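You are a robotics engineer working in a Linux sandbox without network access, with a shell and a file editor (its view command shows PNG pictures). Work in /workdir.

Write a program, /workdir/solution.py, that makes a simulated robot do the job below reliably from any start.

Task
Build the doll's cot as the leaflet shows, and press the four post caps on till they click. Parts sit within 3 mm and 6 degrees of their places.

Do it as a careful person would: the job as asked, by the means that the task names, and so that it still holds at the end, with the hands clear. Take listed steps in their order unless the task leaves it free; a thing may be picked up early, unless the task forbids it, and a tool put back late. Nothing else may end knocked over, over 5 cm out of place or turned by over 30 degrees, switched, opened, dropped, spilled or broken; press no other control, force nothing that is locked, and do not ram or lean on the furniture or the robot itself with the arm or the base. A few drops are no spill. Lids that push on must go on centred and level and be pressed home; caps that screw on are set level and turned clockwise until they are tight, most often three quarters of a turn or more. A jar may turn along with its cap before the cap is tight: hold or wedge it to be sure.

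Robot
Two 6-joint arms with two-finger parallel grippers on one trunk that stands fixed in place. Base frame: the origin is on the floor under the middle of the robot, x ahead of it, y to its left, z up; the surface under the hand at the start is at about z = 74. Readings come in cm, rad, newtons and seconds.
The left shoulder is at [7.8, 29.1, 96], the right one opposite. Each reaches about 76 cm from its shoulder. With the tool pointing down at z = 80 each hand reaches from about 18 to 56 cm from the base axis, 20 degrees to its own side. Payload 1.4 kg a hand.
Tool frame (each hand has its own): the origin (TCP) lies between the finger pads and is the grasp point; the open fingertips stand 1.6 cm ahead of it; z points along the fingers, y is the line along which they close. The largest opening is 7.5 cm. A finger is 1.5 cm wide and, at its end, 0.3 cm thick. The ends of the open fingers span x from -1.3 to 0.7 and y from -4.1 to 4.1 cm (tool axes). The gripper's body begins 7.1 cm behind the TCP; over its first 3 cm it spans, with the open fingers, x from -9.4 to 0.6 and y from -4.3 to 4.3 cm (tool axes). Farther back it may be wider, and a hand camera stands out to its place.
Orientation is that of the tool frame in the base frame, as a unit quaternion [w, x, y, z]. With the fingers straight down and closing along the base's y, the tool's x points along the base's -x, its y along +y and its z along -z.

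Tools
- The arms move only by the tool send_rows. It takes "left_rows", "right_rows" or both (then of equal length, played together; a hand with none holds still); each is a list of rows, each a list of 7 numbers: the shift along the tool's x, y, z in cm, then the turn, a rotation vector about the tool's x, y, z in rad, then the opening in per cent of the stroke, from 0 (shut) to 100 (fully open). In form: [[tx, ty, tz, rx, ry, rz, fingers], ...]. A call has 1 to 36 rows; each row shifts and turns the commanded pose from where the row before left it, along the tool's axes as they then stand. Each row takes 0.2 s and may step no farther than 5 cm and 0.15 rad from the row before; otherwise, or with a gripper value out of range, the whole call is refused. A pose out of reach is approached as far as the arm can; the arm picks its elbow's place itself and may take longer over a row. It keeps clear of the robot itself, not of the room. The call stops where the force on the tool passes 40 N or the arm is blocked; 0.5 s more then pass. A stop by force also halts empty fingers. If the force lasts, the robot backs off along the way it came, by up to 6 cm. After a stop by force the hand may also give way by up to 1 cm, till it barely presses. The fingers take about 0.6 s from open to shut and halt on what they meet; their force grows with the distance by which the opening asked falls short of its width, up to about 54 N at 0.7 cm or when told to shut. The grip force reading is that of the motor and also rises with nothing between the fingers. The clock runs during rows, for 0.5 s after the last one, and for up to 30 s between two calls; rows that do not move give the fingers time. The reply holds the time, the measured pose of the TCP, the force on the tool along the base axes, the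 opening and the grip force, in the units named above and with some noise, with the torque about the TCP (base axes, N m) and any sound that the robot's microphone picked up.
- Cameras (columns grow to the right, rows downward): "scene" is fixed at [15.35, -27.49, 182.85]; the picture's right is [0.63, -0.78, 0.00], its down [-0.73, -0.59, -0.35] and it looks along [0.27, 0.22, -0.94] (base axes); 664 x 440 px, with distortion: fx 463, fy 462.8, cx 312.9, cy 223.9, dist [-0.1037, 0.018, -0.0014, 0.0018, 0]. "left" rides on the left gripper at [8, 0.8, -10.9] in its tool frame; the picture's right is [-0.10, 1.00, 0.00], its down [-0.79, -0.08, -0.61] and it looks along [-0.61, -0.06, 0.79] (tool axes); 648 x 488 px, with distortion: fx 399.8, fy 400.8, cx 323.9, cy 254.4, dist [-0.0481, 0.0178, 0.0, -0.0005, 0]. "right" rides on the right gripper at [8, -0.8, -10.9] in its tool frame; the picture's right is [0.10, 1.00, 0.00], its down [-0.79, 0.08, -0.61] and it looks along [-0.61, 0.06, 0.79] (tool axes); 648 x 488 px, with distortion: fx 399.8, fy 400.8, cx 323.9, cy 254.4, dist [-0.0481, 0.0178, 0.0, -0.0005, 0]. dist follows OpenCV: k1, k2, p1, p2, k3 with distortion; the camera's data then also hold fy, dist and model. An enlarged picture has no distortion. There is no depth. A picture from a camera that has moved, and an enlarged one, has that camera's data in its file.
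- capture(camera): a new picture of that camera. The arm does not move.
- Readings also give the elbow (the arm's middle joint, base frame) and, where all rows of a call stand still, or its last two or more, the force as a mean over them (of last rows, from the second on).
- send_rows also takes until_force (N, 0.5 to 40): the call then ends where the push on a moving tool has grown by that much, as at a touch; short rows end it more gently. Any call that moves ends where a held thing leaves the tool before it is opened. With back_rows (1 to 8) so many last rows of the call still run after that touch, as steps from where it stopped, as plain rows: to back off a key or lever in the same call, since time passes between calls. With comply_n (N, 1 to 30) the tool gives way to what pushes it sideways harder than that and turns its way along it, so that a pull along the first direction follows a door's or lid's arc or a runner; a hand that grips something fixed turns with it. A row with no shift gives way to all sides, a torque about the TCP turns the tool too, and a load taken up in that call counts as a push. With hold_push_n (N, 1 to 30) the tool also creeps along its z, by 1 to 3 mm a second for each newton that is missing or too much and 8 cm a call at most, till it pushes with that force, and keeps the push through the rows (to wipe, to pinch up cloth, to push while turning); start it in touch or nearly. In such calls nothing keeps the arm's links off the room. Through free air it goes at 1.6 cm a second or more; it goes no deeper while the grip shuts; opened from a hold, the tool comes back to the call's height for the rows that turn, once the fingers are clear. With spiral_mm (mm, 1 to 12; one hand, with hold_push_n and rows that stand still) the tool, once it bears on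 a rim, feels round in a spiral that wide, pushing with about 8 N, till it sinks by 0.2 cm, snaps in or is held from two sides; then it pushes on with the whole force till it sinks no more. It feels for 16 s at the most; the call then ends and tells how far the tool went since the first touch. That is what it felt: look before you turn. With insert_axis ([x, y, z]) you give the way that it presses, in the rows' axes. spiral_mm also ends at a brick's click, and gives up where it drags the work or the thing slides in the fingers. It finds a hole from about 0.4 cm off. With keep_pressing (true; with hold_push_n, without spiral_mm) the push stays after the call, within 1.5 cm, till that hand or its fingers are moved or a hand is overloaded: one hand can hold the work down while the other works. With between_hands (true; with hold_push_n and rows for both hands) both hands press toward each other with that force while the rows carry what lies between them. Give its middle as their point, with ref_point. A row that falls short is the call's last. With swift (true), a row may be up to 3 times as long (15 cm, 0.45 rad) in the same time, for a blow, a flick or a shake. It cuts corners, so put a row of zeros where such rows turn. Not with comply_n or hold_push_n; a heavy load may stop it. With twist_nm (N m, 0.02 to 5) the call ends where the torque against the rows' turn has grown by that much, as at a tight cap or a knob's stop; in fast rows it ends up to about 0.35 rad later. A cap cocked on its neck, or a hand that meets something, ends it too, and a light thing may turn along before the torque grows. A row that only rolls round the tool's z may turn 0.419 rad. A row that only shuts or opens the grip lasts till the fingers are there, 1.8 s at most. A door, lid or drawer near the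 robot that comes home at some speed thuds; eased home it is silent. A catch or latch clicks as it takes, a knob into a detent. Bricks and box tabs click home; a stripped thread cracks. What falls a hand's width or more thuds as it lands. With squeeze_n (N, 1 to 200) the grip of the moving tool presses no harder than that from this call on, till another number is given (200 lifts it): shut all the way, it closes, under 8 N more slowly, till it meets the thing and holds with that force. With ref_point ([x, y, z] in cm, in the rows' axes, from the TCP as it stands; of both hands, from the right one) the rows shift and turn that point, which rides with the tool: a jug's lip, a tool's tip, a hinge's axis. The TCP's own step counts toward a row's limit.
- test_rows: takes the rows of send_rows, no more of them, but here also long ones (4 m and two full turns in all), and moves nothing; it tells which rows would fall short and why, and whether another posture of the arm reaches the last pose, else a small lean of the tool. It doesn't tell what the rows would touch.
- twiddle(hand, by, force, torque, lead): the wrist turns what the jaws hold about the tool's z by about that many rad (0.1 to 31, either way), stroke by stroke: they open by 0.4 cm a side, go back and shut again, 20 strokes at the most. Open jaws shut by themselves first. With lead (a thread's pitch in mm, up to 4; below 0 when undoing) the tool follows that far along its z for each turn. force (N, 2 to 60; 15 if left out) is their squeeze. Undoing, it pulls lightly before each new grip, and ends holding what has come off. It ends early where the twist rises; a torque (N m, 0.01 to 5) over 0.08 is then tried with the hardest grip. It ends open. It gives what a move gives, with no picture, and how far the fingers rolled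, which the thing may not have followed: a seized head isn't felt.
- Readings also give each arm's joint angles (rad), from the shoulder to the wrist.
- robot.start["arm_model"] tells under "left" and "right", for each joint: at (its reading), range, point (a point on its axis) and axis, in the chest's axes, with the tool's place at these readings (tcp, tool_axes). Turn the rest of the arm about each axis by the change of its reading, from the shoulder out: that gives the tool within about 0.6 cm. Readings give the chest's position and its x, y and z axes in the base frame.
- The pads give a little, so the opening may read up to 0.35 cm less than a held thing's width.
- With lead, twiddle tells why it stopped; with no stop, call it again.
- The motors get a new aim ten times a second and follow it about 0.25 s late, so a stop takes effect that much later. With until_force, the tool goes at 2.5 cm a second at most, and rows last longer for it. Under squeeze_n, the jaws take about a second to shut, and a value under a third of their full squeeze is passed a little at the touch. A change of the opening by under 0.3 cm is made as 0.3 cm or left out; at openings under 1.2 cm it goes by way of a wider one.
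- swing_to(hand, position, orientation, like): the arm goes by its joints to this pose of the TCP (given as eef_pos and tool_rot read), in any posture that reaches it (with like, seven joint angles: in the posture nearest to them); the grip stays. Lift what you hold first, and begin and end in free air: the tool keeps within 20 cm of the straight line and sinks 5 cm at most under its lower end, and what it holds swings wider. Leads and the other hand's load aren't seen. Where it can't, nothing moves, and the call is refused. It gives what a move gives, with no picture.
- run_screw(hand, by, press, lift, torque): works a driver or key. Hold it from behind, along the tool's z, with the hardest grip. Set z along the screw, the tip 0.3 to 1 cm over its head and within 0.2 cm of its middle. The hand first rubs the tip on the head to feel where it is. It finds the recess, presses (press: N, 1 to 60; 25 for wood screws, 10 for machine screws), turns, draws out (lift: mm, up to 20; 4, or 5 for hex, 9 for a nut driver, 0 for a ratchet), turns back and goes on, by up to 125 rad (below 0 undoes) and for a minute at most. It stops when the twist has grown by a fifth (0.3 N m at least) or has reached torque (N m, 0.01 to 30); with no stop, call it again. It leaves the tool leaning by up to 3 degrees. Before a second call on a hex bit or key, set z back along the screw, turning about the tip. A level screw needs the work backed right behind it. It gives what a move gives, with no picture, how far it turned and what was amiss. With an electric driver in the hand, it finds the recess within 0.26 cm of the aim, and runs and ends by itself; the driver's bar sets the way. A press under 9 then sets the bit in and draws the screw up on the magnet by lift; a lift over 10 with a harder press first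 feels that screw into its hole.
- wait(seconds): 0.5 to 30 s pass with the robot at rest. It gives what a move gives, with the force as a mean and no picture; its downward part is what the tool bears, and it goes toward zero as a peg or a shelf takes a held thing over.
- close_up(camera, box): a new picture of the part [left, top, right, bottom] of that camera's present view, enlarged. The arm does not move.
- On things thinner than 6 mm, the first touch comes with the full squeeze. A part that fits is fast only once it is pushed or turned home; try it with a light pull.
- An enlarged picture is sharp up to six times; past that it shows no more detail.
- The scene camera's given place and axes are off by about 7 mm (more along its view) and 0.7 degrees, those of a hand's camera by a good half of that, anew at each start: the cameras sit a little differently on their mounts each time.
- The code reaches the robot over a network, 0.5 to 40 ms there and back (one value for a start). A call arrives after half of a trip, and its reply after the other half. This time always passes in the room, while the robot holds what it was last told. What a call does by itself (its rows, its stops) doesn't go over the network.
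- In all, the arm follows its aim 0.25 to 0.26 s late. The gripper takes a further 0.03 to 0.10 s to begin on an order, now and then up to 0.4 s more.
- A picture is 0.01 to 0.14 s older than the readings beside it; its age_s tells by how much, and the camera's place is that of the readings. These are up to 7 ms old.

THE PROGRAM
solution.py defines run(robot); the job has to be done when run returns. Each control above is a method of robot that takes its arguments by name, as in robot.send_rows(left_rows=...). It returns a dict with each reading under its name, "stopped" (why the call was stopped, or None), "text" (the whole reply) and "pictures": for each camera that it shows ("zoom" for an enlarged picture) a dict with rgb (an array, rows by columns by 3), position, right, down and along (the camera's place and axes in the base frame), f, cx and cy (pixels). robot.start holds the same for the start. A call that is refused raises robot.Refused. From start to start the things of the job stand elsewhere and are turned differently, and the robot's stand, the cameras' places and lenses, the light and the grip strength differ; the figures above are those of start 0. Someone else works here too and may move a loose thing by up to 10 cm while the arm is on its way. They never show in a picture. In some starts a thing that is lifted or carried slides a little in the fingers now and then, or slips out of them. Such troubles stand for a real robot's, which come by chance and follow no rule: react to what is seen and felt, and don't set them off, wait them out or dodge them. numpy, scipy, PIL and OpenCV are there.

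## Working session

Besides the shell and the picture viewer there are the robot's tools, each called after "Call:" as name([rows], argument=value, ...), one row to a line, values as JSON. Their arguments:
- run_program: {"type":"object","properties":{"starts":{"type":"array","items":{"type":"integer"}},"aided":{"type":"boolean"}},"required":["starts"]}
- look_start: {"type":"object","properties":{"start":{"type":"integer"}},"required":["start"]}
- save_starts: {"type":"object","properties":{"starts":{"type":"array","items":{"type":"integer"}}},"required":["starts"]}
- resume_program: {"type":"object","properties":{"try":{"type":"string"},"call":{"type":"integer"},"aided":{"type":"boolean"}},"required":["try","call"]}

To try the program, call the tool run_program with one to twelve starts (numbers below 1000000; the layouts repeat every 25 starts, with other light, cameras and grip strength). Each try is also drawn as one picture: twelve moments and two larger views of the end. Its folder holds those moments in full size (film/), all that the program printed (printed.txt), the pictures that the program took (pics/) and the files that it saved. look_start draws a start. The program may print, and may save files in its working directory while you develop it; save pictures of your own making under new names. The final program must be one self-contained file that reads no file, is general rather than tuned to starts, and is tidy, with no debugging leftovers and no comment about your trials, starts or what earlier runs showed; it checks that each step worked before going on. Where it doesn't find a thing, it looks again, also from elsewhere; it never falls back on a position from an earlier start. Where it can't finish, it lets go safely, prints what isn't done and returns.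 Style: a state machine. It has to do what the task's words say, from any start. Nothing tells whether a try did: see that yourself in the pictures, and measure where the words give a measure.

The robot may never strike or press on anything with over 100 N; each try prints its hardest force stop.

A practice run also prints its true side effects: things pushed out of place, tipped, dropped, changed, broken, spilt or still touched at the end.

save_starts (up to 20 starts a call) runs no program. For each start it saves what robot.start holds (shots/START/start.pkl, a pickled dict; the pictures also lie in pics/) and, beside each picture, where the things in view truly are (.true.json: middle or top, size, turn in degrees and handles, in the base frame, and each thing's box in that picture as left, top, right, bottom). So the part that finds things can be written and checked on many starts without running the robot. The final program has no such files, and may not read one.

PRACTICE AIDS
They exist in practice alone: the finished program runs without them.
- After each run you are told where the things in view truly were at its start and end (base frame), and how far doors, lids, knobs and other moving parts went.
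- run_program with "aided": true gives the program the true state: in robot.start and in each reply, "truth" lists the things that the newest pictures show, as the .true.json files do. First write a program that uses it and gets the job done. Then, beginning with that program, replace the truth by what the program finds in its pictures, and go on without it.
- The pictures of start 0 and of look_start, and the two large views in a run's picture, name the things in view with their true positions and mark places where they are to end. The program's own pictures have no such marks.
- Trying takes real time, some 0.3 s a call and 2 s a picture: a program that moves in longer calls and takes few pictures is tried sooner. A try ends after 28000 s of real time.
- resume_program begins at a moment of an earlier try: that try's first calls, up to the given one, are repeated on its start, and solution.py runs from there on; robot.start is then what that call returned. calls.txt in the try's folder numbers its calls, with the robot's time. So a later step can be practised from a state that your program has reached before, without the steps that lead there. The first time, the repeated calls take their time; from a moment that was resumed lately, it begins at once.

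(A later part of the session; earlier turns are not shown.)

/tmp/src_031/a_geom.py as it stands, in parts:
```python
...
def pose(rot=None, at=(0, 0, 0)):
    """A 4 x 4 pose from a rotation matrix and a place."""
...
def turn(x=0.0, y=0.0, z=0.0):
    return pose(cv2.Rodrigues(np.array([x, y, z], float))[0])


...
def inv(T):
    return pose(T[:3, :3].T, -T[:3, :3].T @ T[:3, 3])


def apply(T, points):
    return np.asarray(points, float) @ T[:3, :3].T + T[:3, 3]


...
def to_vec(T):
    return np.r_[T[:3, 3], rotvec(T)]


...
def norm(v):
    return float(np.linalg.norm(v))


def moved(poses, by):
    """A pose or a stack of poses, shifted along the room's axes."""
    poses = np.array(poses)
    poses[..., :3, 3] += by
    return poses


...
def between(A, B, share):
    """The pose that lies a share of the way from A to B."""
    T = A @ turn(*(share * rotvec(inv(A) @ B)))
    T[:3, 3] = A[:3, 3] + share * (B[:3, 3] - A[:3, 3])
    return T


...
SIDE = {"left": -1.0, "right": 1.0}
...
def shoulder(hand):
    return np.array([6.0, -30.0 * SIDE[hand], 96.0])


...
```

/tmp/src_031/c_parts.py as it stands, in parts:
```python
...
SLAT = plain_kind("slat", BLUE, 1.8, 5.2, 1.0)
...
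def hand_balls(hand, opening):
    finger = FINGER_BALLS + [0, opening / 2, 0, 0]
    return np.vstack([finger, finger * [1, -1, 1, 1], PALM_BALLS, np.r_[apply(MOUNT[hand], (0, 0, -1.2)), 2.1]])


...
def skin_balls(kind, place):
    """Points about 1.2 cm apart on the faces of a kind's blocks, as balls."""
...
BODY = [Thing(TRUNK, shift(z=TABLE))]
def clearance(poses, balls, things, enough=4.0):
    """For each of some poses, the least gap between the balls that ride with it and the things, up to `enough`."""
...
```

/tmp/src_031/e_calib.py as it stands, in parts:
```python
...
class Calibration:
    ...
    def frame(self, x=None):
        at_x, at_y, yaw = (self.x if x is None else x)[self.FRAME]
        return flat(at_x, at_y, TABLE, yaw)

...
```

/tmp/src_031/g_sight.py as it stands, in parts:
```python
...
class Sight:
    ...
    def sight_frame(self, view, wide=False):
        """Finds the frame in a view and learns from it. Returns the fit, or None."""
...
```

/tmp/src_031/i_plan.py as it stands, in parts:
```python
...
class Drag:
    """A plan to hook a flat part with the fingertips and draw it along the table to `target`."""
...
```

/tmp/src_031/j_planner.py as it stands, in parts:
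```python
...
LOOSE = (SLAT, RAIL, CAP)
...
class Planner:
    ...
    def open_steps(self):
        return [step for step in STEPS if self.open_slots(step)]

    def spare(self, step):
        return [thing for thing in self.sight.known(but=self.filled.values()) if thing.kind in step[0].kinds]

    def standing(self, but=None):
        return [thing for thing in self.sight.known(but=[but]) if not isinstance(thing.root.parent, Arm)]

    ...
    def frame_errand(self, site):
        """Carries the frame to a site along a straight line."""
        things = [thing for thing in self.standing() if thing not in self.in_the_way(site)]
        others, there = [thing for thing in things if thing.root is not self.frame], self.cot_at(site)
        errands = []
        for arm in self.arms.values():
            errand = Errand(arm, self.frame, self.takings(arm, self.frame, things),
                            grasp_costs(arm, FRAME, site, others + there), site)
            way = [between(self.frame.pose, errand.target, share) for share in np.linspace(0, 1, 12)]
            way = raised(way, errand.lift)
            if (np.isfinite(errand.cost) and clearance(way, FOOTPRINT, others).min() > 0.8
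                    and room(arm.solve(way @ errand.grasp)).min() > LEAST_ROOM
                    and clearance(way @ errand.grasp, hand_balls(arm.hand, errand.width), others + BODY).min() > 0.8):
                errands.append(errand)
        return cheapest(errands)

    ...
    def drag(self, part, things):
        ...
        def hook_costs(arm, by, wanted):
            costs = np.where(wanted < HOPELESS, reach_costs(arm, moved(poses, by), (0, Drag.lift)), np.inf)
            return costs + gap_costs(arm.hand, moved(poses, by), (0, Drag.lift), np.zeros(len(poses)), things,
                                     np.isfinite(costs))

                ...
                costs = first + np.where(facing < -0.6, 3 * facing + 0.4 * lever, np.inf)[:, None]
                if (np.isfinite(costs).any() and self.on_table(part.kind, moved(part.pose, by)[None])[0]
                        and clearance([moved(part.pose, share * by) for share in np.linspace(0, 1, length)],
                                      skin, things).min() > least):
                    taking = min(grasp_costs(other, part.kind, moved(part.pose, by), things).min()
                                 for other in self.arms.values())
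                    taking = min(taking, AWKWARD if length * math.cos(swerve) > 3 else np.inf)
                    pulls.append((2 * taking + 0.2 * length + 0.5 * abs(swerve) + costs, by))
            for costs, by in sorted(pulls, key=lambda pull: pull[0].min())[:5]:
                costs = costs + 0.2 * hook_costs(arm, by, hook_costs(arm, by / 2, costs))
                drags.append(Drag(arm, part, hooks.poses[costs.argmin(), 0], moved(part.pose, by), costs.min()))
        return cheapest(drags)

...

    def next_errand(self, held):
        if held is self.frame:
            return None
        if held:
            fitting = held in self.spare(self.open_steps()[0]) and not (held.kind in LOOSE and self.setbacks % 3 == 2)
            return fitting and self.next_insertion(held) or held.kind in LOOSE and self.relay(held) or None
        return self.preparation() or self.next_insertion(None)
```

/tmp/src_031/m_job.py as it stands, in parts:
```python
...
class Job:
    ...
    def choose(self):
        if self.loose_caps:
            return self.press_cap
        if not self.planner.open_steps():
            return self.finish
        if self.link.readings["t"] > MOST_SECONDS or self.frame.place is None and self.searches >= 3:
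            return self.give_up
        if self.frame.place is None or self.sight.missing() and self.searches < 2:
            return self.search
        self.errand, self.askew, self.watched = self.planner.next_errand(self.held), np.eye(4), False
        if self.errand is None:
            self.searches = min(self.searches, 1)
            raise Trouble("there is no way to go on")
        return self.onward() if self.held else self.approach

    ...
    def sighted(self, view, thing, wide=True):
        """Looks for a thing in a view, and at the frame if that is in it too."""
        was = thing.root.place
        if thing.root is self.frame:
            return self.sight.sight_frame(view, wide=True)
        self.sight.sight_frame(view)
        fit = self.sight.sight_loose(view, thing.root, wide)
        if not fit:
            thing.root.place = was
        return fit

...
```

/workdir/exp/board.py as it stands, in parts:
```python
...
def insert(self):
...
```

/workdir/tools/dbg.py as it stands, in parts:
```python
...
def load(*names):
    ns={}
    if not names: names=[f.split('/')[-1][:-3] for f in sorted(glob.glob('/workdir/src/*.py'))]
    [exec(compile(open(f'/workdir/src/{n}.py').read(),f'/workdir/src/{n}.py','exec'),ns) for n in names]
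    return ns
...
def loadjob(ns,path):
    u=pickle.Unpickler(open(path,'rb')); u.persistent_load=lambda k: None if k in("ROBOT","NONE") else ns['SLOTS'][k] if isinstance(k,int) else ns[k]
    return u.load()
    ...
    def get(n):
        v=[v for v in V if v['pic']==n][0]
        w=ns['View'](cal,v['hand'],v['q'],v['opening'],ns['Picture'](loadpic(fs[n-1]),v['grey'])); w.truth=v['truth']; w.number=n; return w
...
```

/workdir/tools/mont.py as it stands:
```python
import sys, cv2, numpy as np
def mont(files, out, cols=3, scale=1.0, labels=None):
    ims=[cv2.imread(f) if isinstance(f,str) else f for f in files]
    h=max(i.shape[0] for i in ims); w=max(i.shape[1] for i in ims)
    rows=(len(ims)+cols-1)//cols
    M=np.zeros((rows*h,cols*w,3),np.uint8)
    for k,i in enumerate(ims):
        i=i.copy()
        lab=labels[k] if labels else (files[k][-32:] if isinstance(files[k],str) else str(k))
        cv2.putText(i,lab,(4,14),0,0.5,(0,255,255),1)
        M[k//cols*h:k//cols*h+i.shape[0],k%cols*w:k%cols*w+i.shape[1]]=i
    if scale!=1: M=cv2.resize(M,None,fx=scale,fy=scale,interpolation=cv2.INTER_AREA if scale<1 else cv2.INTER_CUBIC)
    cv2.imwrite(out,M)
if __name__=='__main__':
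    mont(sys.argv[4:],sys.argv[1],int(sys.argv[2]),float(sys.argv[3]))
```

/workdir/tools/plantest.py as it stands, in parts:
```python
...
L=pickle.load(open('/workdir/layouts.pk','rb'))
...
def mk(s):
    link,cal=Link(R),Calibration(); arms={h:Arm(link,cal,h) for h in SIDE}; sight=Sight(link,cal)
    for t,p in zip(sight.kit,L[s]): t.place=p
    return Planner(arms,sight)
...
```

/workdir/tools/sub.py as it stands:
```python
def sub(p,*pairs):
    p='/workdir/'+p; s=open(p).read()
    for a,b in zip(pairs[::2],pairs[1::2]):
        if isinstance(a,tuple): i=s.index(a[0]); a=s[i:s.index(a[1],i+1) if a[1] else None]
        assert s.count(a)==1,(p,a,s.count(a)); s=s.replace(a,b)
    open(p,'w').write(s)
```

```bash
cd /workdir && cat tools/plantest.py tools/dbg.py; for d in runs/02[0-9]_* runs/01[5-9]_*; do [ -f $d/log.txt ] && grep -a -B60 "\] change" $d/log.txt | awk -v d=$d '/== approach/{a=$5" "$6" "$7} /\] change/{gsub(/[\[\]]/," "); if (sqrt($5*$5+$6*$6)>3) printf "%s %s call %s (%.1f %.1f) %.2f\n", d,a,$1,$5,$6,$10}'; done
```

```text
"""planner only: teleports things"""
import sys,time; sys.path.insert(0,'/workdir/tools')
from dbg import *
ns=load(); globals().update(ns)
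L=pickle.load(open('/workdir/layouts.pk','rb'))
class R: start=pickle.load(open('/workdir/shots/0/start.pkl','rb'))
def mk(s):
    link,cal=Link(R),Calibration(); arms={h:Arm(link,cal,h) for h in SIDE}; sight=Sight(link,cal)
    for t,p in zip(sight.kit,L[s]): t.place=p
    return Planner(arms,sight)
def pit(e): return f"{e.arm.hand[0]}{math.acos(min(1,-e.grasp[2,2])):.2f}"
if __name__=='__main__':
  for s in map(int,sys.argv[1:]):
    P=mk(s); t0=time.time(); out=f"{s}:"
    last=None; n=0
    while P.open_steps():
        e=P.preparation() if n<15 else None
        if e:
            d=to_vec(inv(e.thing.pose)@e.target); n+=1
            out+=f" [{'DRAG ' if isinstance(e,Drag) else ''}{e.thing.kind.name} {pit(e)} {norm(d[:3]):.0f}cm {np.degrees(d[5]):.0f}d c{e.cost:.0f}]"; e.thing.place=e.target
            continue
        e=P.next_insertion(None)
        if not e: out+=f" STUCK {P.open_steps()[0][0].kinds[0].name} {len(P.open_slots(P.open_steps()[0]))}"; st=P.open_steps()[0]
        if not e:
            for sl,pt in zip(P.open_slots(st),P.spare(st)): P.filled[sl]=pt; pt.place,pt.parent=sl.place,P.frame
            continue
        if e.thing.kind is not last: out+=" |"; last=e.thing.kind
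        out+=" "+pit(e)+f"/{e.cost:.0f}"
        if e.sequel: e=e.sequel; out+=">"+pit(e)
        P.filled[e.slot]=e.thing; e.thing.place,e.thing.parent=e.target,P.frame
    print(out.replace('0.','.'),f"({time.time()-t0:.0f}s)",flush=True)
import cv2, numpy as np, pickle, json, sys, glob
sys.path.insert(0,'/workdir/tools')
from mont import mont
np.set_printoptions(precision=3,suppress=True,linewidth=170)
def load(*names):
    ns={}
    if not names: names=[f.split('/')[-1][:-3] for f in sorted(glob.glob('/workdir/src/*.py'))]
    [exec(compile(open(f'/workdir/src/{n}.py').read(),f'/workdir/src/{n}.py','exec'),ns) for n in names]
    return ns
def loadpic(path):
    d=json.load(open(path.replace('.png','.json'))); d['rgb']=cv2.imread(path)[:,:,::-1]; return d
def draw(ns,pic,scene,outlines=(),k=2,wire=True):
    im=cv2.resize(pic.rgb[:,:,::-1].astype(np.uint8),None,fx=k,fy=k,interpolation=cv2.INTER_CUBIC)
    P=lambda p:(int(round((p[0]+0.5)*k-0.5)),int(round((p[1]+0.5)*k-0.5)))
    if wire:
      for body,T in scene:
        if not len(body.samples): continue
        pts=ns['apply'](T,body.samples[:,:3]); px=pic.project(pts); ok=pic.inside(px)&(pts[:,2]>1)
        n=body.samples[:,6:].reshape(-1,2,3)@T[:3,:3].T; fc=np.einsum('nij,nj->ni',n,pts)<0
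        ok&=(fc[:,0]!=fc[:,1])|((n[:,0]*n[:,1]).sum(1)<0.8)
        d,_=ns['cast'](scene,ns['unit'](pts[ok])); vis=d>np.linalg.norm(pts[ok],axis=1)-0.1
        for p in px[ok][vis]: cv2.circle(im,P(p),1,(255,255,0),-1)
    for o in outlines:
        m=np.full(len(o.points),9.); m[o.found]=abs(o.misses(scene[o.index][1]))[o.found]
        px=pic.project(ns['apply'](scene[o.index][1],o.points))
        for p,e in zip(px,m): cv2.circle(im,P(p),1,(0,255,0) if e<1 else (0,0,255),-1)
    return im
import io
def loadjob(ns,path):
    u=pickle.Unpickler(open(path,'rb')); u.persistent_load=lambda k: None if k in("ROBOT","NONE") else ns['SLOTS'][k] if isinstance(k,int) else ns[k]
    return u.load()
def truth_of(s):
    th={}
    for c in ['scene','left','right']:
        for t in json.load(open(f'/workdir/shots/{s%25}/pics/000_{c}.true.json'))['things']: th[(t['name'],tuple(t['centre']))]=t
    return list(th.values())
def runpic(run,n):
    fs=sorted(glob.glob(f'/workdir/runs/{run}/pics/*.png')); return fs[n]
def views_of(ns,d,cal):
    fs=[f for f in sorted(glob.glob(d+'/pics/*.png'),key=lambda f:int(f.split('/')[-1].split('_')[0])) if not f.split('/')[-1].startswith('000')]
    V=pickle.load(open(d+'/views.pk','rb'))
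    def get(n):
        v=[v for v in V if v['pic']==n][0]
        w=ns['View'](cal,v['hand'],v['q'],v['opening'],ns['Picture'](loadpic(fs[n-1]),v['grey'])); w.truth=v['truth']; w.number=n; return w
    return get
def restore(ns,d,n,state=None):
    """job as it was just before picture n was used; the view"""
    V=pickle.load(open(d+'/views.pk','rb')); v=[v for v in V if v['pic']==n][0]
    fs=sorted(f for f in glob.glob(d+'/state_[0-9]*.pk') if int(f.split('/')[-1].split('_')[1])<v['call'])
    import os; fs.sort(key=os.path.getmtime)
    job,_,_=loadjob(ns,state or fs[-1]); job.calibration.x=v['x'].copy()
    if 'P' in v: job.calibration.P=v['P'].copy(); job.calibration.gripped=v['gripped']; job.link.readings=v['readings']
    else:
        T=ns['forward'](v['hand'],v['q']); x,y,z,w=ns['Rotation'].from_matrix(T[:3,:3]).as_quat()
        job.link.readings=dict(job.link.readings); job.link.readings.update({v['hand']+'_eef_pos':T[:3,3],v['hand']+'_tool_rot':[w,x,y,z]})
    job.sight.frame.place=job.calibration.frame()
    for t in job.sight.kit:
        if isinstance(t.parent,ns['Arm']): t.place=job.calibration.held()
    return job,views_of(ns,d,job.calibration)(n)
def spyfits(ns):
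    fits=[]; init=ns['Fit'].__init__
    def f(self,*a,**k):
        init(self,*a,**k); fits.append(self); print('   fit',self.count,self.hits,round(self.share,2),round(self.colour,2),round(self.support,2),self.x.round(2))
    ns['Fit'].__init__=f; return fits
runs/025_start0 approach right slat call 172 (-3.3 3.1) -1.50
runs/025_start9 approach right slat call 54 (-0.2 3.4) -0.01
runs/025_start9 approach right slat call 96 (-0.6 -7.8) 0.00
runs/026_start18 approach right slat call 128 (-2.6 7.9) -0.01
runs/026_start9 approach right slat call 56 (-0.2 3.2) -0.01
runs/027_start102 approach right top call 988 (-9.3 0.1) -0.01
runs/027_start104 approach right slat call 93 (8.0 -1.2) -0.01
runs/027_start112 approach right post call 129 (0.3 -4.2) -0.12
runs/028_start105 approach right post call 1079 (-8.4 -3.3) -0.00
runs/028_start108 approach right top call 869 (2.3 -8.3) -0.04
runs/028_start115 approach right post call 62 (1.7 6.7) 0.13
runs/028_start116 approach right slat call 422 (5.3 3.6) 0.18
runs/018_start6  call 51 (-6.5 -1.6) -0.11
```

```bash
cd /workdir && cat > tools/shove.py <<'EOF'
"""planner only, with a loose part displaced when the arm sets out for it"""
import sys,time,os,traceback; sys.path.insert(0,'/workdir/tools')
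from plantest import *
N=int(os.environ.get('N',6)); SEED=int(os.environ.get('SEED',0))
def far(T): return min(norm(T[:2,3]-shoulder(h)[:2]) for h in SIDE)
kinds=[t.kind for t in mk(0).sight.kit]
FAR={k:max(far(p) for l in (L.values() if isinstance(L,dict) else L) for kk,p in zip(kinds,l) if kk is k) for k in LOOSE}
def snap(P): return [(t.place,t.parent) for t in P.sight.kit],{k:copy.copy(v) for k,v in vars(P).items() if k not in('arms','sight','frame','dice')}
def back(P,S):
    for t,(a,b) in zip(P.sight.kit,S[0]): t.place,t.parent=a,b
    for k,v in S[1].items(): setattr(P,k,copy.copy(v))
def play(P,snaps=None):
    out=[]; n=0
    while P.open_steps():
        e=P.next_errand(None)
        if not e:
            P.setbacks+=1; out.append('-')
            if hasattr(P,'reconsider'): P.reconsider()
            if P.setbacks>4: return out+['STUCK',P.open_steps()[0][0].kinds[0].name]
            continue
        if snaps is not None and e.thing.kind in LOOSE: snaps.append((snap(P),e.thing))
        if e.sequel: e=e.sequel
        if e.slot:
            P.filled={s:p for s,p in P.filled.items() if p is not e.thing}
            P.filled[e.slot]=e.thing; e.thing.place,e.thing.parent=e.target,P.frame; P.setbacks=0; out.append(e.thing.kind.name[-1]+(f'{e.cost:.0f}' if e.cost>12 and e.thing.kind in LOOSE else ''))
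        else:
            d=to_vec(inv(e.thing.pose)@e.target); n+=1
            out.append(f"[{'DRAG ' if isinstance(e,Drag) else ''}{e.thing.kind.name[-5:]} {norm(d[:3]):.0f}]")
            if isinstance(e,Drag):
                g=clearance([between(e.thing.pose,e.target,s)@e.grasp for s in np.linspace(0,1,40)],hand_balls(e.arm.hand,0),P.standing(e.thing)).min()
                if g<0.1: out.append(f'SWEEP{g:.1f}')
            e.thing.place=e.target
            if n>14: return out+['LOOP']
    return out
def cases(s):
    P=mk(s); snaps=[]; base=play(P,snaps); rng=np.random.default_rng(1000*SEED+s)
    if 'STUCK' in base or any('SWEEP' in b for b in base): print(s,'BASE',' '.join(base))
    for i in range(N):
        S,part=snaps[rng.integers(len(snaps))]; back(P,S)
        r2=np.random.default_rng([SEED,s,i])
        for _ in range(300):
            a=r2.uniform(0,7); T=moved(part.pose,r2.uniform(4,10)*np.array([math.cos(a),math.sin(a),0]))@turn(z=r2.uniform(-.2,.2))
            e=ConvexHull(P.ground).equations
            if far(T)<FAR[part.kind]+1 and T[0,3]>21 and (e[:,:2]@T[:2,3]+e[:,2]).max()<5 and clearance(T,skin_balls(part.kind,np.eye(4)),P.standing(part)+BODY)[0]>0.4: break
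        else: continue
        part.place=T; P.dice=np.random.default_rng(0)
        yield i,P,part
if __name__=='__main__':
  for s in map(int,sys.argv[1:]):
    for i,P,part in cases(s):
        t0=time.time(); head=f"{s} {i}: {part.kind.name} {part.pose[:2,3].round()} gap {clearance(part.pose,skin_balls(part.kind,np.eye(4)),P.standing(part),9)[0]:.1f} n{len(P.filled)}"
        try: out=play(P)
        except Exception: out=['EXC',traceback.format_exc()[-500:]]
        print(head,''.join(out),f"({time.time()-t0:.0f}s)",flush=True)
EOF
python3 - <<'EOF'
import sys; sys.path.insert(0,'/workdir/tools')
from sub import sub
sub('src/j_planner.py','''            for costs, by in sorted(pulls, key=lambda pull: pull[0].min())[:5]:
                costs = costs + 0.2 * hook_costs(arm, by, hook_costs(arm, by / 2, costs))
                drags.append(Drag(arm, part, hooks.poses[costs.argmin(), 0], moved(part.pose, by), costs.min()))
''','''            drags += itertools.islice(filter(None, (pulled(arm, *pull) for pull in sorted(pulls, key=lambda pull: pull[0].min()))), 5)
''','''        for arm in self.arms.values():
            first, pulls =''','''        def pulled(arm, costs, by):
            """The cheapest hook for a pull with room for the hand all along the way."""
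            costs = (costs + 0.2 * hook_costs(arm, by, hook_costs(arm, by / 2, costs)))[:, 0]
            for k in np.argsort(costs)[:min(30, np.isfinite(costs).sum())]:
                way = [moved(poses[k, 0], share * by) for share in np.linspace(0, 1, 2 + int(2 * norm(by)))]
                if clearance(way, hand_balls(arm.hand, 0), things).min() > 0.4:
                    return Drag(arm, part, hooks.poses[k, 0], moved(part.pose, by), costs[k])
            return None

        for arm in self.arms.values():
            first, pulls =''')
EOF
N=4 T=shove timeout 570 bash tools/pt.sh $(seq 0 24) > /tmp/shove1.txt; cat /tmp/pa.txt /tmp/pb.txt | cut -c1-200
```

```text
0 0: post cap [38.  7.] gap 3.0 n17 pp (1s)
0 1: post cap [ 52. -15.] gap 5.3 n15 pppp (2s)
0 2: top rail [ 51. -45.] gap 8.8 n13 llpppp (3s)
0 3: slat [ 63. -54.] gap 9.0 n0 [slat 6]tttddeeeeeeeellpppp (11s)
2 0: post cap [ 51. -29.] gap 0.9 n17 [t cap 6]pp (1s)
2 1: slat [ 64. -38.] gap 0.8 n0 tttddeeeeeeeellpppp (8s)
2 2: post cap [ 43. -14.] gap 2.2 n0 [t cap 19][t cap 3][frame 12]tttddeeeeeeeellpppp (24s)
2 3: slat [ 63. -39.] gap 0.9 n0 tttddeeeeeeeellpppp (8s)
4 0: post cap [ 56. -18.] gap 4.7 n16 ppp (1s)
4 1: post cap [ 54. -22.] gap 5.1 n18 p (0s)
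4 2: post cap [ 44. -41.] gap 9.0 n17 pp (0s)
4 3: top rail [ 29. -29.] gap 1.9 n14 lpppp (1s)
6 0: top rail [ 36. -51.] gap 7.0 n13 llpppp (2s)
6 1: top rail [ 35. -45.] gap 3.2 n14 lpppp (1s)
6 2: top rail [ 35. -39.] gap 1.6 n14 lpppp (1s)
6 3: slat [ 67. -45.] gap 9.0 n2 [slat 9]tddeeeeeeeellpppp (7s)
8 0: post cap [ 25. -23.] gap 2.3 n16 ppp (1s)
8 1: slat [ 39. -42.] gap 8.5 n2 tddeeeeeeeellpppp (8s)
8 2: slat [ 38. -12.] gap 2.0 n1 t-----STUCKslat (21s)
8 3: post cap [ 25. -34.] gap 9.0 n18 p (0s)
10 0: post cap [63. 14.] gap 4.8 n16 ppp (1s)
10 1: post cap [59. 17.] gap 2.6 n18 p (0s)
10 2: slat [ 70. -22.] gap 2.6 n0 [DRAG slat 14]tttddeeeeeeeellpppp (9s)
10 3: slat [ 67. -12.] gap 5.3 n0 [DRAG slat 10]tttddeeeeeeeellpppp (9s)
12 0: post cap [ 46. -13.] gap 0.6 n15 ppp-----STUCKpost cap (6s)
12 1: slat [ 58. -53.] gap 0.8 n1 ttddeeeeeeeellpppp (7s)
12 2: post cap [58. 11.] gap 2.3 n18 p (0s)
12 3: post cap [59.  4.] gap 6.5 n18 [t cap 3]p (0s)
14 0: slat [ 61. -39.] gap 1.6 n1 ttddeeeeeeeellpppp (6s)
14 1: post cap [ 44. -28.] gap 8.4 n17 pp (0s)
14 2: post cap [ 66. -26.] gap 1.1 n15 pppp (1s)
14 3: top rail [ 53. -58.] gap 7.8 n13 llpppp (1s)
16 0: top rail [ 36. -56.] gap 9.0 n14 lpppp (2s)
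16 1: top rail [ 29. -59.] gap 9.0 n14 lpppp (2s)
16 2: post cap [ 22. -18.] gap 9.0 n17 pp (0s)
16 3: top rail [ 42. -62.] gap 4.9 n13 llpppp (2s)
18 0: post cap [ 57. -47.] gap 9.0 n17 pp (0s)
18 1: post cap [ 58. -23.] gap 0.6 n0 [frame 9][t cap 7][t cap 15][frame 4][t cap 4]tttddeeeeeeeellpppp (47s)
1 0: top rail [ 54. -44.] gap 9.0 n13 llpppp (3s)
1 1: top rail [ 39. -45.] gap 9.0 n14 lpppp (2s)
1 2: post cap [ 65. -13.] gap 1.0 n16 ppp (1s)
1 3: post cap [45.  8.] gap 1.0 n18 -----STUCKpost cap (3s)
3 0: post cap [ 43. -20.] gap 0.6 n16 pp-----STUCKpost cap (5s)
3 1: post cap [ 50. -19.] gap 1.5 n0 [t cap 18][t cap 13][frame 14]tttddeeeeeeeellpppp (27s)
3 2: post cap [ 47. -35.] gap 7.5 n0 [t cap 12][frame 14]tttddeeeeeeeellpppp (26s)
3 3: post cap [ 48. -35.] gap 6.9 n0 [t cap 12][frame 14]tttddeeeeeeeellpppp (25s)
5 0: post cap [ 48. -20.] gap 1.6 n15 [t cap 5]pppp (1s)
5 1: post cap [ 48. -27.] gap 2.6 n17 [t cap 5]pp (1s)
5 2: slat [ 65. -54.] gap 1.3 n0 [DRAG slat 10]tttddeeeeeeeellpppp (7s)
5 3: post cap [ 61. -26.] gap 1.0 n17 pp (0s)
7 0: post cap [ 48. -24.] gap 9.0 n18 p (0s)
7 1: post cap [ 61. -13.] gap 2.1 n15 pppp (1s)
7 2: post cap [33.  6.] gap 1.7 n16 [t cap 5]ppp (2s)
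7 3: post cap [ 49. -28.] gap 9.0 n18 p (0s)
9 0: top rail [ 28. -32.] gap 5.3 n13 llpppp (2s)
9 1: post cap [ 57. -10.] gap 6.3 n17 pp (1s)
9 2: post cap [38. -2.] gap 0.6 n18 -----STUCKpost cap (5s)
9 3: slat [ 49. -34.] gap 7.1 n2 tddeeeeeeeellpppp (7s)
11 0: slat [ 57. -47.] gap 7.7 n1 ttddeeeeeeeellpppp (10s)
11 1: slat [ 67. -43.] gap 9.0 n1 ttddeeeeeeeellpppp (10s)
11 2: post cap [ 33. -30.] gap 2.4 n17 pp (0s)
11 3: top rail [ 44. -47.] gap 3.5 n14 lpppp (2s)
13 0: post cap [32.  2.] gap 2.7 n17 pp (1s)
13 1: post cap [31. 11.] gap 5.1 n17 pp (0s)
13 2: post cap [34. 11.] gap 2.2 n17 pp (0s)
13 3: post cap [39.  4.] gap 2.3 n17 pp (1s)
15 0: post cap [25. 13.] gap 4.1 n18 p (0s)
15 1: post cap [ 37. -28.] gap 8.7 n15 pppp (2s)
15 2: post cap [ 34. -10.] gap 0.6 n16 pp-----STUCKpost cap (8s)
15 3: post cap [ 37. -22.] gap 9.0 n17 pp (1s)
17 0: post cap [29. -4.] gap 0.8 n16 ppp (1s)
17 1: post cap [23.  4.] gap 5.8 n17 pp (0s)
17 2: slat [ 57. -21.] gap 3.8 n0 tttddeeeeeeeellpppp (7s)
17 3: slat [ 45. -46.] gap 4.4 n1 ttddeeeeeeeellpppp (7s)
19 0: post cap [49.  6.] gap 1.4 n15 pppp (1s)
19 1: top rail [ 24. -53.] gap 8.7 n13 llpppp (2s)
19 2: top rail [ 27. -51.] gap 3.4 n13 llpppp (2s)
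19 3: post cap [ 22. -32.] gap 7.2 n18 p (0s)
21 0: top rail [ 57. -46.] gap 1.9 n2 tddeeeeeeeellpppp (6s)
21 1: post cap [35. -3.] gap 7.5 n16 ppp (1s)
21 2: slat [ 54. -33.] gap 2.4 n2 tddeeeeeeeellpppp (6s)
21 3: top rail [ 43. -63.] gap 4.7 n14 lpppp (1s)
```

```bash
cd /workdir && cat > /tmp/gaps.py <<'EOF'
import sys,os; sys.path.insert(0,'/workdir/tools')
from dbg import *
ns=load(); globals().update(ns)
for d,c in [('025_start9',96),('026_start18',128),('027_start102',988),('027_start104',93),('027_start112',129),('028_start105',1079),('028_start108',869),('028_start115',62),('028_start116',422),('030_start125',73),('030_start127',86),('030_start136',126),('030_start137',301),('031_start213',906),('031_start217',153),('031_start218',358)]:
    try:
        job,_,_=loadjob(ns,f'runs/{d}/state_{c:04d}_choose.pk')
    except Exception as e: print(d,e); continue
    p=job.errand.thing; b=skin_balls(p.kind,np.eye(4))
    g=sorted((clearance(p.pose,b,[t],12)[0].round(1),t.kind.name) for t in job.planner.standing(p))[:2]
    print(d,p.kind.name,p.pose[:2,3].round(),'in frame',apply(inv(job.frame.pose),p.pose[:3,3])[:2].round(1),[(float(a),b) for a,b in g],'far',round(min(norm(p.pose[:2,3]-shoulder(h)[:2]) for h in SIDE)),len(job.planner.filled))
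EOF
python3 /tmp/gaps.py
```

```text
025_start9 slat [ 71. -52.] in frame [-51.5 -20.5] [(12.0, 'board rack'), (12.0, 'footboard')] far 68 1
026_start18 slat [ 56. -60.] in frame [ -9.3 -43.1] [(2.1, 'top rail'), (7.5, 'top rail')] far 58 0
027_start102 top rail [ 70. -45.] in frame [-38.3 -26. ] [(11.6, 'post cap'), (12.0, 'board rack')] far 66 13
027_start104 slat [ 53. -46.] in frame [-41.1 -12.6] [(6.7, 'post cap'), (8.7, 'slat')] far 50 0
027_start112 post cap [ 46. -23.] in frame [-19.8   7.3] [(2.1, 'top rail'), (4.9, 'top rail')] far 40 0
028_start105 post cap [ 48. -35.] in frame [ -8.3 -12.8] [(4.4, 'frame'), (5.3, 'spindle')] far 42 17
028_start108 top rail [ 51. -68.] in frame [-55.6 -15. ] [(12.0, 'board rack'), (12.0, 'footboard')] far 58 13
028_start115 post cap [31. -4.] in frame [-15.3   1.8] [(1.7, 'frame'), (9.7, 'post cap')] far 36 0
028_start116 slat [ 61. -36.] in frame [ 22.1 -19.7] [(4.5, 'leaflet'), (4.7, 'post cap')] far 55 1
030_start125 post cap [ 26. -19.] in frame [-9.  17.1] [(6.3, 'slat'), (8.6, 'frame')] far 22 0
030_start127 post cap [31.  5.] in frame [ 8.9 23.4] [(10.8, 'spindle stand'), (12.0, 'board rack')] far 35 0
030_start136 slat [ 55. -41.] in frame [-19.3 -26.5] [(2.6, 'slat'), (6.4, 'top rail')] far 50 1
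030_start137 slat [ 69. -23.] in frame [-15.  -30.2] [(1.0, 'leaflet'), (12.0, 'board rack')] far 64 2
031_start213 top rail [ 44. -44.] in frame [28.9 12.3] [(2.9, 'top rail'), (3.6, 'frame')] far 41 13
031_start217 slat [ 50. -24.] in frame [-0.7 -9.7] [(2.0, 'frame'), (3.7, 'slat')] far 44 2
031_start218 slat [ 61. -54.] in frame [-30.5 -20.6] [(4.5, 'top rail'), (12.0, 'board rack')] far 60 2
```

```bash
cd /workdir && for d in runs/02[5-9]_* runs/03[0-9]_*; do [ -f $d/log.txt ] && grep -a -B6 -A3 "left the tool" $d/log.txt | grep -a "STOPPED\|LOST\|== \|HEARD" | grep -av recover | cut -c1-130 | sed "s|^|$(basename $d) |"; done; ls -d runs/02[5-9]_* runs/03[0-9]_* | wc -l
```

```text
026_start18 [107 p32 38s] == grip
026_start18 [116 p32 38s] STOPPED stopped in row 5 (right hand): the held thing left the tool; the commanded pose is now the measured one
026_start18 [118 p32 38s] LOST slat [ 63.723 -62.561  76.085]
026_start18 [120 p32 38s] == choose
027_start102 [952 p212 87s] == grip
027_start102 [962 p212 87s] == carry right top rail [ 73. -45.] to [ 0.  -6.4 13.5] pitch 0.75 at [ 4.6 -0.   1.7] cost 9.6
027_start102 [963 p212 87s] STOPPED stopped in row 6 (right hand): the held thing left the tool; the commanded pose is now the measured one
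027_start102 [965 p212 87s] LOST top rail [ 68.703 -43.745  83.011]
027_start102 [967 p212 87s] == choose
027_start103 [1271 p255 83s] STOPPED stopped in row 2 (right hand): the held thing left the tool; the commanded pose is now the measured one
027_start103 [1271 p255 83s] HEARD thud
027_start103 [1272 p255 83s] HEARD thud, thud
027_start103 [1273 p255 83s] HEARD thud, thud, thud
027_start103 [1332 p276 100s] == choose
027_start103 [1332 p276 100s] == search
027_start103 [1337 p278 106s] STOPPED stopped in row 9 (right hand): the held thing left the tool; the commanded pose is now the measured one
027_start103 [1339 p278 106s] LOST post cap [ 33.307 -20.819  96.229]
027_start103 [1341 p278 106s] == choose
027_start110 [905 p181 71s] == carry right post cap [ 35. -15.] to [11.9 -6.4 14.9] pitch 0.75 at [0.  0.  1.8] cost 4.8
027_start110 [910 p183 71s] STOPPED stopped in row 10 (right hand): the held thing left the tool; the commanded pose is now the measured one
027_start110 [910 p183 71s] HEARD thud, thud
027_start110 [912 p183 71s] LOST post cap [43.903  7.838 92.035]
027_start110 [914 p183 71s] == choose
028_start113 [1681 p533 572s] == choose
028_start113 [1681 p533 572s] == search
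028_start113 [1684 p534 576s] STOPPED stopped in row 7 (right hand): the held thing left the tool; the commanded pose is now the measured one
028_start113 [1684 p534 576s] HEARD thud
028_start113 [1686 p534 576s] LOST top rail [ 39.347 -27.934  96.069]
028_start113 [1688 p534 576s] == choose
028_start113 [1920 p638 820s] == grip
028_start113 [1926 p638 820s] STOPPED stopped in row 6 (right hand): the held thing left the tool; the commanded pose is now the measured one
028_start113 [1928 p638 820s] LOST top rail [ 46.346 -28.614  78.149]
028_start113 [1930 p638 820s] == choose
030_start130 [883 p216 75s] == grip
030_start130 [891 p216 75s] == carry right top rail [ 40. -66.] to [ 0.  -6.4 13.5] pitch 0.45 at [0.  0.  1.8] cost 2.4
030_start130 [892 p216 75s] STOPPED stopped in row 6 (right hand): the held thing left the tool; the commanded pose is now the measured one
030_start130 [894 p216 75s] LOST top rail [ 41.087 -66.163  86.649]
030_start130 [896 p216 75s] == choose
030_start130 [917 p224 78s] == grip
030_start130 [925 p224 78s] == carry right top rail [ 29. -57.] to [ 0.  -6.4 13.5] pitch 0.45 at [0.  0.  1.8] cost 2.5
030_start130 [926 p224 78s] STOPPED stopped in row 7 (right hand): the held thing left the tool; the commanded pose is now the measured one
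030_start130 [928 p224 79s] LOST top rail [ 28.957 -56.428  89.187]
030_start130 [930 p224 79s] == choose
031_start221 [823 p185 120s] == grip
031_start221 [836 p185 121s] == carry right top rail [ 45. -58.] to [ 0.   6.4 13.5] pitch 0.45 at [0.  0.  1.8] cost 2.0
031_start221 [837 p185 121s] STOPPED stopped in row 6 (right hand): the held thing left the tool; the commanded pose is now the measured one
031_start221 [839 p185 121s] LOST top rail [ 45.609 -58.164  88.417]
031_start221 [841 p185 121s] == choose
56
```

```bash
cd /workdir && python3 tools/brief.py runs/031_start221 runs/031_start216 runs/031_start218 | cut -c1-170
```

```text
# runs/031_start221

51 r op rail p0.75 c18.8 desc(-0.1,0.3,-0.5) drag(0.1,-0.4,0.01)
68 r frame p0.45 c4.0 set (-0.1,0.1,-0.00)
91 r slat p0.55 c5.1 none29 none30 none31. P-0.92/0.53 S-0.89/-0.81 none32 C-0.83/-0.76 H-0.19 ok n82 s1.0 z-0.03 T(1.0,82.0,82.0,-0)
133 r slat p0.84 c4.9 none37 none38 none39. none40. none41. P-0.47/0.77 S-0.81/-0.68 none42 C-0.77/-0.62 H-0.14 ok n78 s1.0 z-0.05 T(1.0,78.0,78.0,0)
181 r slat p0.55 c4.5 none47 none48 none49. P-0.64/0.67 S-0.82/-0.71 none50 C-0.83/-0.73 H-0.10 ok n80 s1.0 z-0.05 T(1.0,82.0,80.0,0)
222 r op rail p0.75 c-0.5 desc(-0.1,0.2,-0.5) drag(0.6,-0.2,0.03)
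239 l adboard p0.90 c2.4 none58 none60. none62. none64. none66. none68. P-0.26/0.27 none70 C-0.13/0.41 none72 none74. P-0.17/0.35 none76 C-0.05/0.52 none78 none80. P-0.93
342 l otboard p1.00 c6.2 none88 none90. none92. none94. none96. P-0.19/0.38 none98 C-0.09/0.50 none100 none102. P-0.84/-0.41 S-1.74/-1.76 none104 C-1.59/-1.60 H-0.22 ok n
430 r spindle p0.75 c2.7 none112 none113 none115 none117. P-1.45 H-0.24 ok n102 s0.66 z-0.11 T(0.4,72.0,67.0,0)
470 r spindle p0.60 c2.3 none122 none123 none124. P-1.33 H-0.09 ok n103 s1.0 z-0.02 T(1.0,105.0,103.0,-0)
510 r spindle p0.75 c2.5 none129 none130 none131. none132. P-1.30 H-0.05 ok n111 s1.0 z0.06 T(0.9,111.0,111.0,-0)
554 l spindle p0.60 c2.3 none137 none138 none139. none140. none141. P-1.25 H-0.07 ok n121 s0.99 z0.06 T(1.0,119.0,120.0,-0)
603 r spindle p0.60 c2.2 none146 none147 none148 none150. P-1.03 H-0.07 ok n109 s0.71 z-0.17 T(0.6,80.0,77.0,0)
646 l spindle p0.60 c2.2 none155 none156 none157. P-1.27 H-0.04 ok n116 s0.95 z0.04 T(0.9,114.0,110.0,-0)
686 l spindle p0.60 c2.2 none162 none163 none164. none165. none166. P-1.19 H0.00 ok n111 s0.99 z-0.08 T(1.0,115.0,110.0,-0)
730 l spindle p0.60 c2.3 none171 none172 none173. none174. none175. P-1.20 H0.01 ok n117 s0.92 z0.03 T(0.9,111.0,108.0,-0)
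776 r op rail p0.60 c2.6 none180 none181 none182. P-2.18 H-0.16 ok n184 s0.97 z-0.01 T(1.0,179.0,178.0,0)
817 r op rail p0.45 c2.0 !838 the right arm stopped in row 6 (right hand): the held thing le! !839  rail [ 45.609 -58.164  88.417]! SEARCH841
844 r op rail p0.45 c2.6 none190 none191 none192. none193. none194. P-1.92 H-0.07 ok n181 s0.98 z0.04 T(1.0,178.0,178.0,-0)
889 r ost cap p0.75 c4.0 none199 none200 none201. none202. snap P-1.23 H-0.08
930 r ost cap p0.68 c5.1 none206 none207 none208. P-1.16 H-0.04 H-0.19 snap H-0.49
966 r ost cap p0.15 c2.7 none212 none213 none214. none215. P-1.05 H0.07 H-0.02 snap H-0.18
1006 r ost cap p0.00 c2.6 none219 none220 none221. none222. P-1.03 H0.10 H0.02 snap H-0.11 END 1048
# runs/031_start216

51 l ost cap p0.75 c3.3 none22 set (-0.0,0.0,-0.00)
73 r frame p0.00 c2.9 set (0.1,-0.3,0.00)
97 r slat p0.55 c4.7 none30 none31 none32. P-0.35/0.94 none33 C-0.18/1.08 none34 none35. none36. none37. P-0.93/0.39 S-0.99/-0.98 none38 C-0.87/-0.88 H-0.16 ok n80 s0.96 
158 r slat p0.60 c2.3 none43 none44 none45. P-0.76/0.53 S-0.87/-0.80 none46 C-0.81/-0.75 H-0.16 ok n80 s1.0 z-0.05 T(1.0,80.0,80.0,-0)
198 r slat p0.55 c6.1 none51 none52 none53. none54. P-0.68/0.69 S-0.86/-0.79 none55 C-0.79/-0.71 H-0.09 ok n80 s1.0 z-0.02 T(1.0,82.0,80.0,0)
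240 r otboard p0.90 c5.0 none60 none62. none64. none66. none68. none70. none72. P-0.31/0.25 none74 C-0.14/0.43 none76 none78. none80. none82. P-0.67/-0.14 S-1.16/-1.06 no
349 l adboard p0.65 c2.1 none90 none92. none94. P-0.51/-0.02 S-1.23/-1.04 none96 C-1.19/-0.96 H-0.05 ok n81 s0.91 z0.06 T(0.9,75.0,74.0,-0)
405 r spindle p0.60 c2.3 none102 none103 none104. P-1.38 H-0.16 ok n112 s0.99 z0.00 T(1.0,113.0,111.0,-0)
444 r spindle p0.45 c2.0 none109 none110 none111. none112. P-1.31 H-0.09 ok n118 s0.97 z0.03 T(1.0,114.0,115.0,-0)
487 r spindle p0.45 c2.1 none117 none118 none119. none120. none121. P-1.20 H-0.02 ok n118 s0.86 z0.04 T(0.5,108.0,102.0,-0)
535 r spindle p0.30 c1.8 none126 none127 none128. P-0.26 none129 none130. P-1.30 H-0.09 ok n104 s0.99 z0.01 T(1.0,118.0,103.0,-0)
587 l spindle p0.45 c2.2 none135 none136 none137. none138. none139. P-0.16 none140 none141. P-0.19 none142 none143. P-1.21 H-0.03 ok n119 s0.98 z0.07 T(1.0,115.0,117.0,-0
663 r spindle p0.15 c1.7 none148 none149 none150. none151. none152. P-1.18 H0.01 ok n114 s0.95 z0.08 T(0.9,110.0,108.0,-0)
711 l spindle p0.30 c2.1 none157 none158 none159. P-1.21 H0.00 ok n62 s1.0 z0.01 T(1.0,62.0,62.0,-0)
749 r spindle p0.15 c1.6 none164 none165 none166. none167. P-0.30 none168 none169. none170. P-1.26 H-0.06 ok n112 s0.99 z0.09 T(0.9,111.0,111.0,-0)
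810 r op rail p0.45 c2.1 none175 none176 none177. none178. none179. P-0.13 none180 none181. none182. P-2.12 H0.00 ok n172 s0.9 z0.03 T(0.8,154.0,154.0,-0)
877 r op rail p0.15 c1.8 none187 none188 none189. none190. P-1.28 H-0.04 ok n187 s0.95 z0.03 T(0.9,179.0,178.0,-0)
917 r ost cap p0.75 c4.2 none195 none196 none198 none200. none202. none204. P-0.41 none206 none208. none210. none212. P-0.46 H-0.06 snap H-0.30
1002 r ost cap p0.45 c3.3 none216 none217 none219 none221. none223. none225. P-0.41 none227 none229. none231. P-0.52 snap H-0.14
1080 l ost cap p0.30 c3.5 !1090 the left arm fell short!
1092 r ost cap p0.00 c5.5 none237 none238 none239. snap P-0.99 H0.07
1128 r ost cap p0.00 c3.5 none243 none244 none245. none246. none247. P-0.51 H-0.06 H-0.14 snap H-0.26 END 1177
# runs/031_start218

48 r slat p0.90 c3.1 drag(-0.5,-0.6,0.00)
64 r slat p0.75 c3.8 none25 set (-0.0,0.3,-0.00)
90 r op rail p0.30 c1.9 none29 set (0.1,-0.3,0.01)
112 r ost cap p0.00 c1.4 none33 set (0.1,0.1,-0.01)
138 r ost cap p0.00 c1.4 none37 set (0.1,-0.1,-0.01)
164 r frame p0.65 c5.9 set (-0.4,0.0,-0.01)
192 r slat p0.55 c4.8 none45 none46 none47. none48. none49. P-0.92/0.48 S-0.84/-0.80 none50 C-0.81/-0.78 H-0.14 ok n81 s1.0 z-0.04 T(1.0,82.0,81.0,0)
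244 r slat p0.75 c4.4 none55 none56 none57. P-0.48/0.70 S-0.47/-0.25 none58 none60 none59 C-0.33/-0.06 none62 none64. none66. none68. P-0.28/0.88 none70 C-0.25/1.02 none7
346 r slat p0.55 c4.8 moved(-6.7,-0.4)
358 r slat p0.60 c7.4 desc(0.1,-0.2,0.5) none87 none88 none89. none90. P-0.95/0.46 S-0.86/-0.83 none91 C-0.81/-0.79 H-0.10 ok n80 s1.0 z-0.04 T(1.0,82.0,80.0,0)
407 r adboard p1.25 c7.3 none96 none98. none100. none102. none104. none106. none108. P-1.00/-0.55 S-1.55/-1.52 none110 C-1.52/-1.48 H-0.25 ok n73 s0.86 z0.05 T(0.9,65.0,6
488 r otboard p0.95 c10.4 none116 none118. none120. none122. P-0.61/-0.18 S-1.27/-1.21 none124 C-1.21/-1.15 H-0.04 ok n69 s0.94 z0.03 T(0.9,70.0,65.0,-0)
553 r spindle p0.60 c3.4 none130 none131 none132. none133. none134. P-0.30 none135 none136. none137. none138. P-1.37 H-0.11 ok n108 s1.0 z-0.00 T(1.0,114.0,108.0,-0)
624 r spindle p0.60 c2.6 none143 none144 none145. none146. none147. P-1.31 H-0.07 ok n105 s1.0 z0.01 T(1.0,110.0,105.0,-0)
672 r spindle p0.60 c2.5 none152 none153 none154. none155 none157. none159. P-0.30 none161 none163. none165. none167. P-0.37 none169 none171. none173. none175. P-0.28 non
811 r spindle p0.45 c2.1 none189 none190 none191. none192. none193. P-1.29 H-0.07 ok n116 s0.99 z0.06 T(1.0,117.0,115.0,-0)
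858 l spindle p0.75 c2.9 none198 none199 none200. none201. P-1.21 H-0.01 ok n102 s1.0 z-0.02 T(1.0,108.0,102.0,-0)
901 l spindle p0.90 c3.0 none206 none207 none208. none209. none210. P-0.31 none211 none212. none213. P-1.38 H-0.23 ok n100 s1.0 z0.10 T(1.0,100.0,100.0,-0)
964 r spindle p0.75 c3.4 none218 none219 none220. none221. none222. P-1.28 H-0.06 ok n112 s0.99 z0.07 T(0.9,111.0,111.0,-0)
1015 r spindle p0.75 c2.7 none227 none228 none229. none230. none231. P-1.04 H-0.12 ok n107 s1.0 z-0.01 T(1.0,105.0,107.0,-0)
1066 r op rail p0.75 c3.2 none236 none237 none238. P-1.24 H-0.06 ok n180 s0.99 z0.00 T(0.9,178.0,178.0,0)
1104 r op rail p0.45 c2.1 none243 none244 none245. none246. none247. P-1.51 H-0.06 ok n172 s0.99 z-0.01 T(0.8,171.0,171.0,-0)
1152 r ost cap p0.75 c6.9 none252 none253 none254. none255. none256. P-0.29 none257 none258. none259. P-0.49 H-0.10 H-0.28 snap H-0.58
1221 r ost cap p0.75 c4.4 none263 none264 none265. none266. none267. P-0.77 H-0.04 snap H-0.29
1269 r ost cap p0.75 c4.8 none271 none272 none273. none274. none275. snap P-1.20 H-0.12
1317 r ost cap p0.00 c2.7 none279 none280 none281. none282. none283. P-1.12 H0.00 H-0.09 snap H-0.27 END 1371
```

```bash
cd /workdir && python3 - <<'EOF'
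import sys; sys.path.insert(0,'/workdir/tools')
from sub import sub
sub('src/j_planner.py','''            drags += itertools.islice(filter(None, (pulled(arm, *pull) for pull in sorted(pulls, key=lambda pull: pull[0].min()))), 5)
''','''            pulls.sort(key=lambda pull: pull[0].min())
            drags += itertools.islice(filter(None, (pulled(arm, *pull) for pull in pulls)), 5)
''','''    def next_errand(self, held):''','''    def reconsider(self):
        """The frame's site is to be weighed anew, and now and then the parts that are due are to be looked for anew."""
        self.weighed = None
        for part in self.spare(self.open_steps()[0]):
            if part.parent is None and self.setbacks % 3 == 2:
                part.place = None

    def next_errand(self, held):''')
sub('src/m_job.py','''            self.searches = min(self.searches, 1)
            raise''','''            self.planner.reconsider()
            self.searches = min(self.searches, 1)
            raise''','''        self.sight.sight_frame(view)
        fit = self.sight.sight_loose''','''        self.sight.sight_frame(view, wide=self.planner.setbacks > 0)
        fit = self.sight.sight_loose''')
sub('tools/shove.py',"if hasattr(P,'reconsider'): P.reconsider()","P.weighed=None","P.standing(part)+BODY)[0]>0.4: break","P.standing(part)+BODY)[0]>1.4 and clearance(T,skin_balls(part.kind,np.eye(4)),P.standing(part))[0]<3.5: break")
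sub('tools/shove.py',"S,part=snaps[rng.integers(len(snaps))]; back(P,S)","w=np.array([2. if p.kind is SLAT else 1. for _,p in snaps]); S,part=snaps[rng.choice(len(snaps),p=w/w.sum())]; back(P,S)")
EOF
(N=10 T=shove timeout 3000 bash tools/pt.sh $(seq 0 23) > /tmp/shove2.txt 2>&1 &) ; grep -a -A25 "^\[905 p181" runs/027_start110/log.txt | cut -c1-160; tail -3 runs/027_start110/printed.txt
```

```text
[905 p181 71s] == carry right post cap [ 35. -15.] to [11.9 -6.4 14.9] pitch 0.75 at [0.  0.  1.8] cost 4.8
[908 p182 71s] frame in 182 right 889 0.97 0.91 0.89 x=1.4 [38.354  0.569  1.306]
[909 p183 71s]   held in 183 n=67 0.87 0.87 0.79 x=0.4 [-0.009  0.016 -0.029 -0.001 -0.     0.001] ERR (array([-7.22,  1.19,  7.33]), 0)
[910 p183 71s] STOPPED stopped in row 10 (right hand): the held thing left the tool; the commanded pose is now the measured one
[910 p183 71s] HEARD thud, thud
[910 p183 71s] TEXT ['heard: thud, thud']
[911 p183 71s] TROUBLE the right arm stopped in row 10 (right hand): the held thing left the tool; the commanded pose is now the measured one
[911 p183 71s] == recover
[912 p183 71s] LOST post cap [43.903  7.838 92.035]
[914 p183 71s] == choose
[914 p183 71s] == search
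[917 p184 72s] frame in 184 left 723 0.92 0.91 0.81 x=1.9 [38.368  0.569  1.305]
[919 p185 72s] frame in 185 left 932 0.97 0.95 0.93 x=1.3 [38.386  0.553  1.305]
[921 p186 72s] frame in 186 left 389 0.92 0.85 0.80 x=1.3 [38.386  0.545  1.305]
[923 p187 72s] frame in 187 left 560 0.92 0.88 0.76 x=2.1 [38.392  0.552  1.305]
[925 p188 72s] frame in 188 left 662 0.92 0.89 0.76 x=2.8 [38.386  0.544  1.305]
[928 p189 73s] frame in 189 right 465 0.89 0.89 0.65 x=1.8 [38.378  0.547  1.305]
[930 p190 73s] frame in 190 right 131 0.95 0.91 0.87 x=0.9 [38.373  0.548  1.305]
[932 p191 73s] frame in 191 right 87 0.83 0.82 0.46 x=0.5 [38.374  0.545  1.305]
[932 p191 73s] == choose
[932 p191 73s] == search
[934 p192 73s] frame in 192 right 735 0.94 0.89 0.86 x=2.2 [38.38   0.543  1.305]
[936 p193 73s] frame in 193 right 657 0.89 0.76 0.70 x=1.0 [38.379  0.535  1.305]
[938 p194 74s] frame in 194 right 571 0.84 0.80 0.35 x=1.6 [38.378  0.534  1.305]
[942 p195 74s] frame in 195 left 927 0.96 0.94 0.79 x=2.0 [38.38   0.528  1.305]
[944 p196 74s] frame in 196 left 529 0.95 0.93 0.84 x=1.3 [38.381  0.522  1.305]
Setback: there is no way to go on.
Not done: 1 post cap
filled 18 [1328] [306] 98
```

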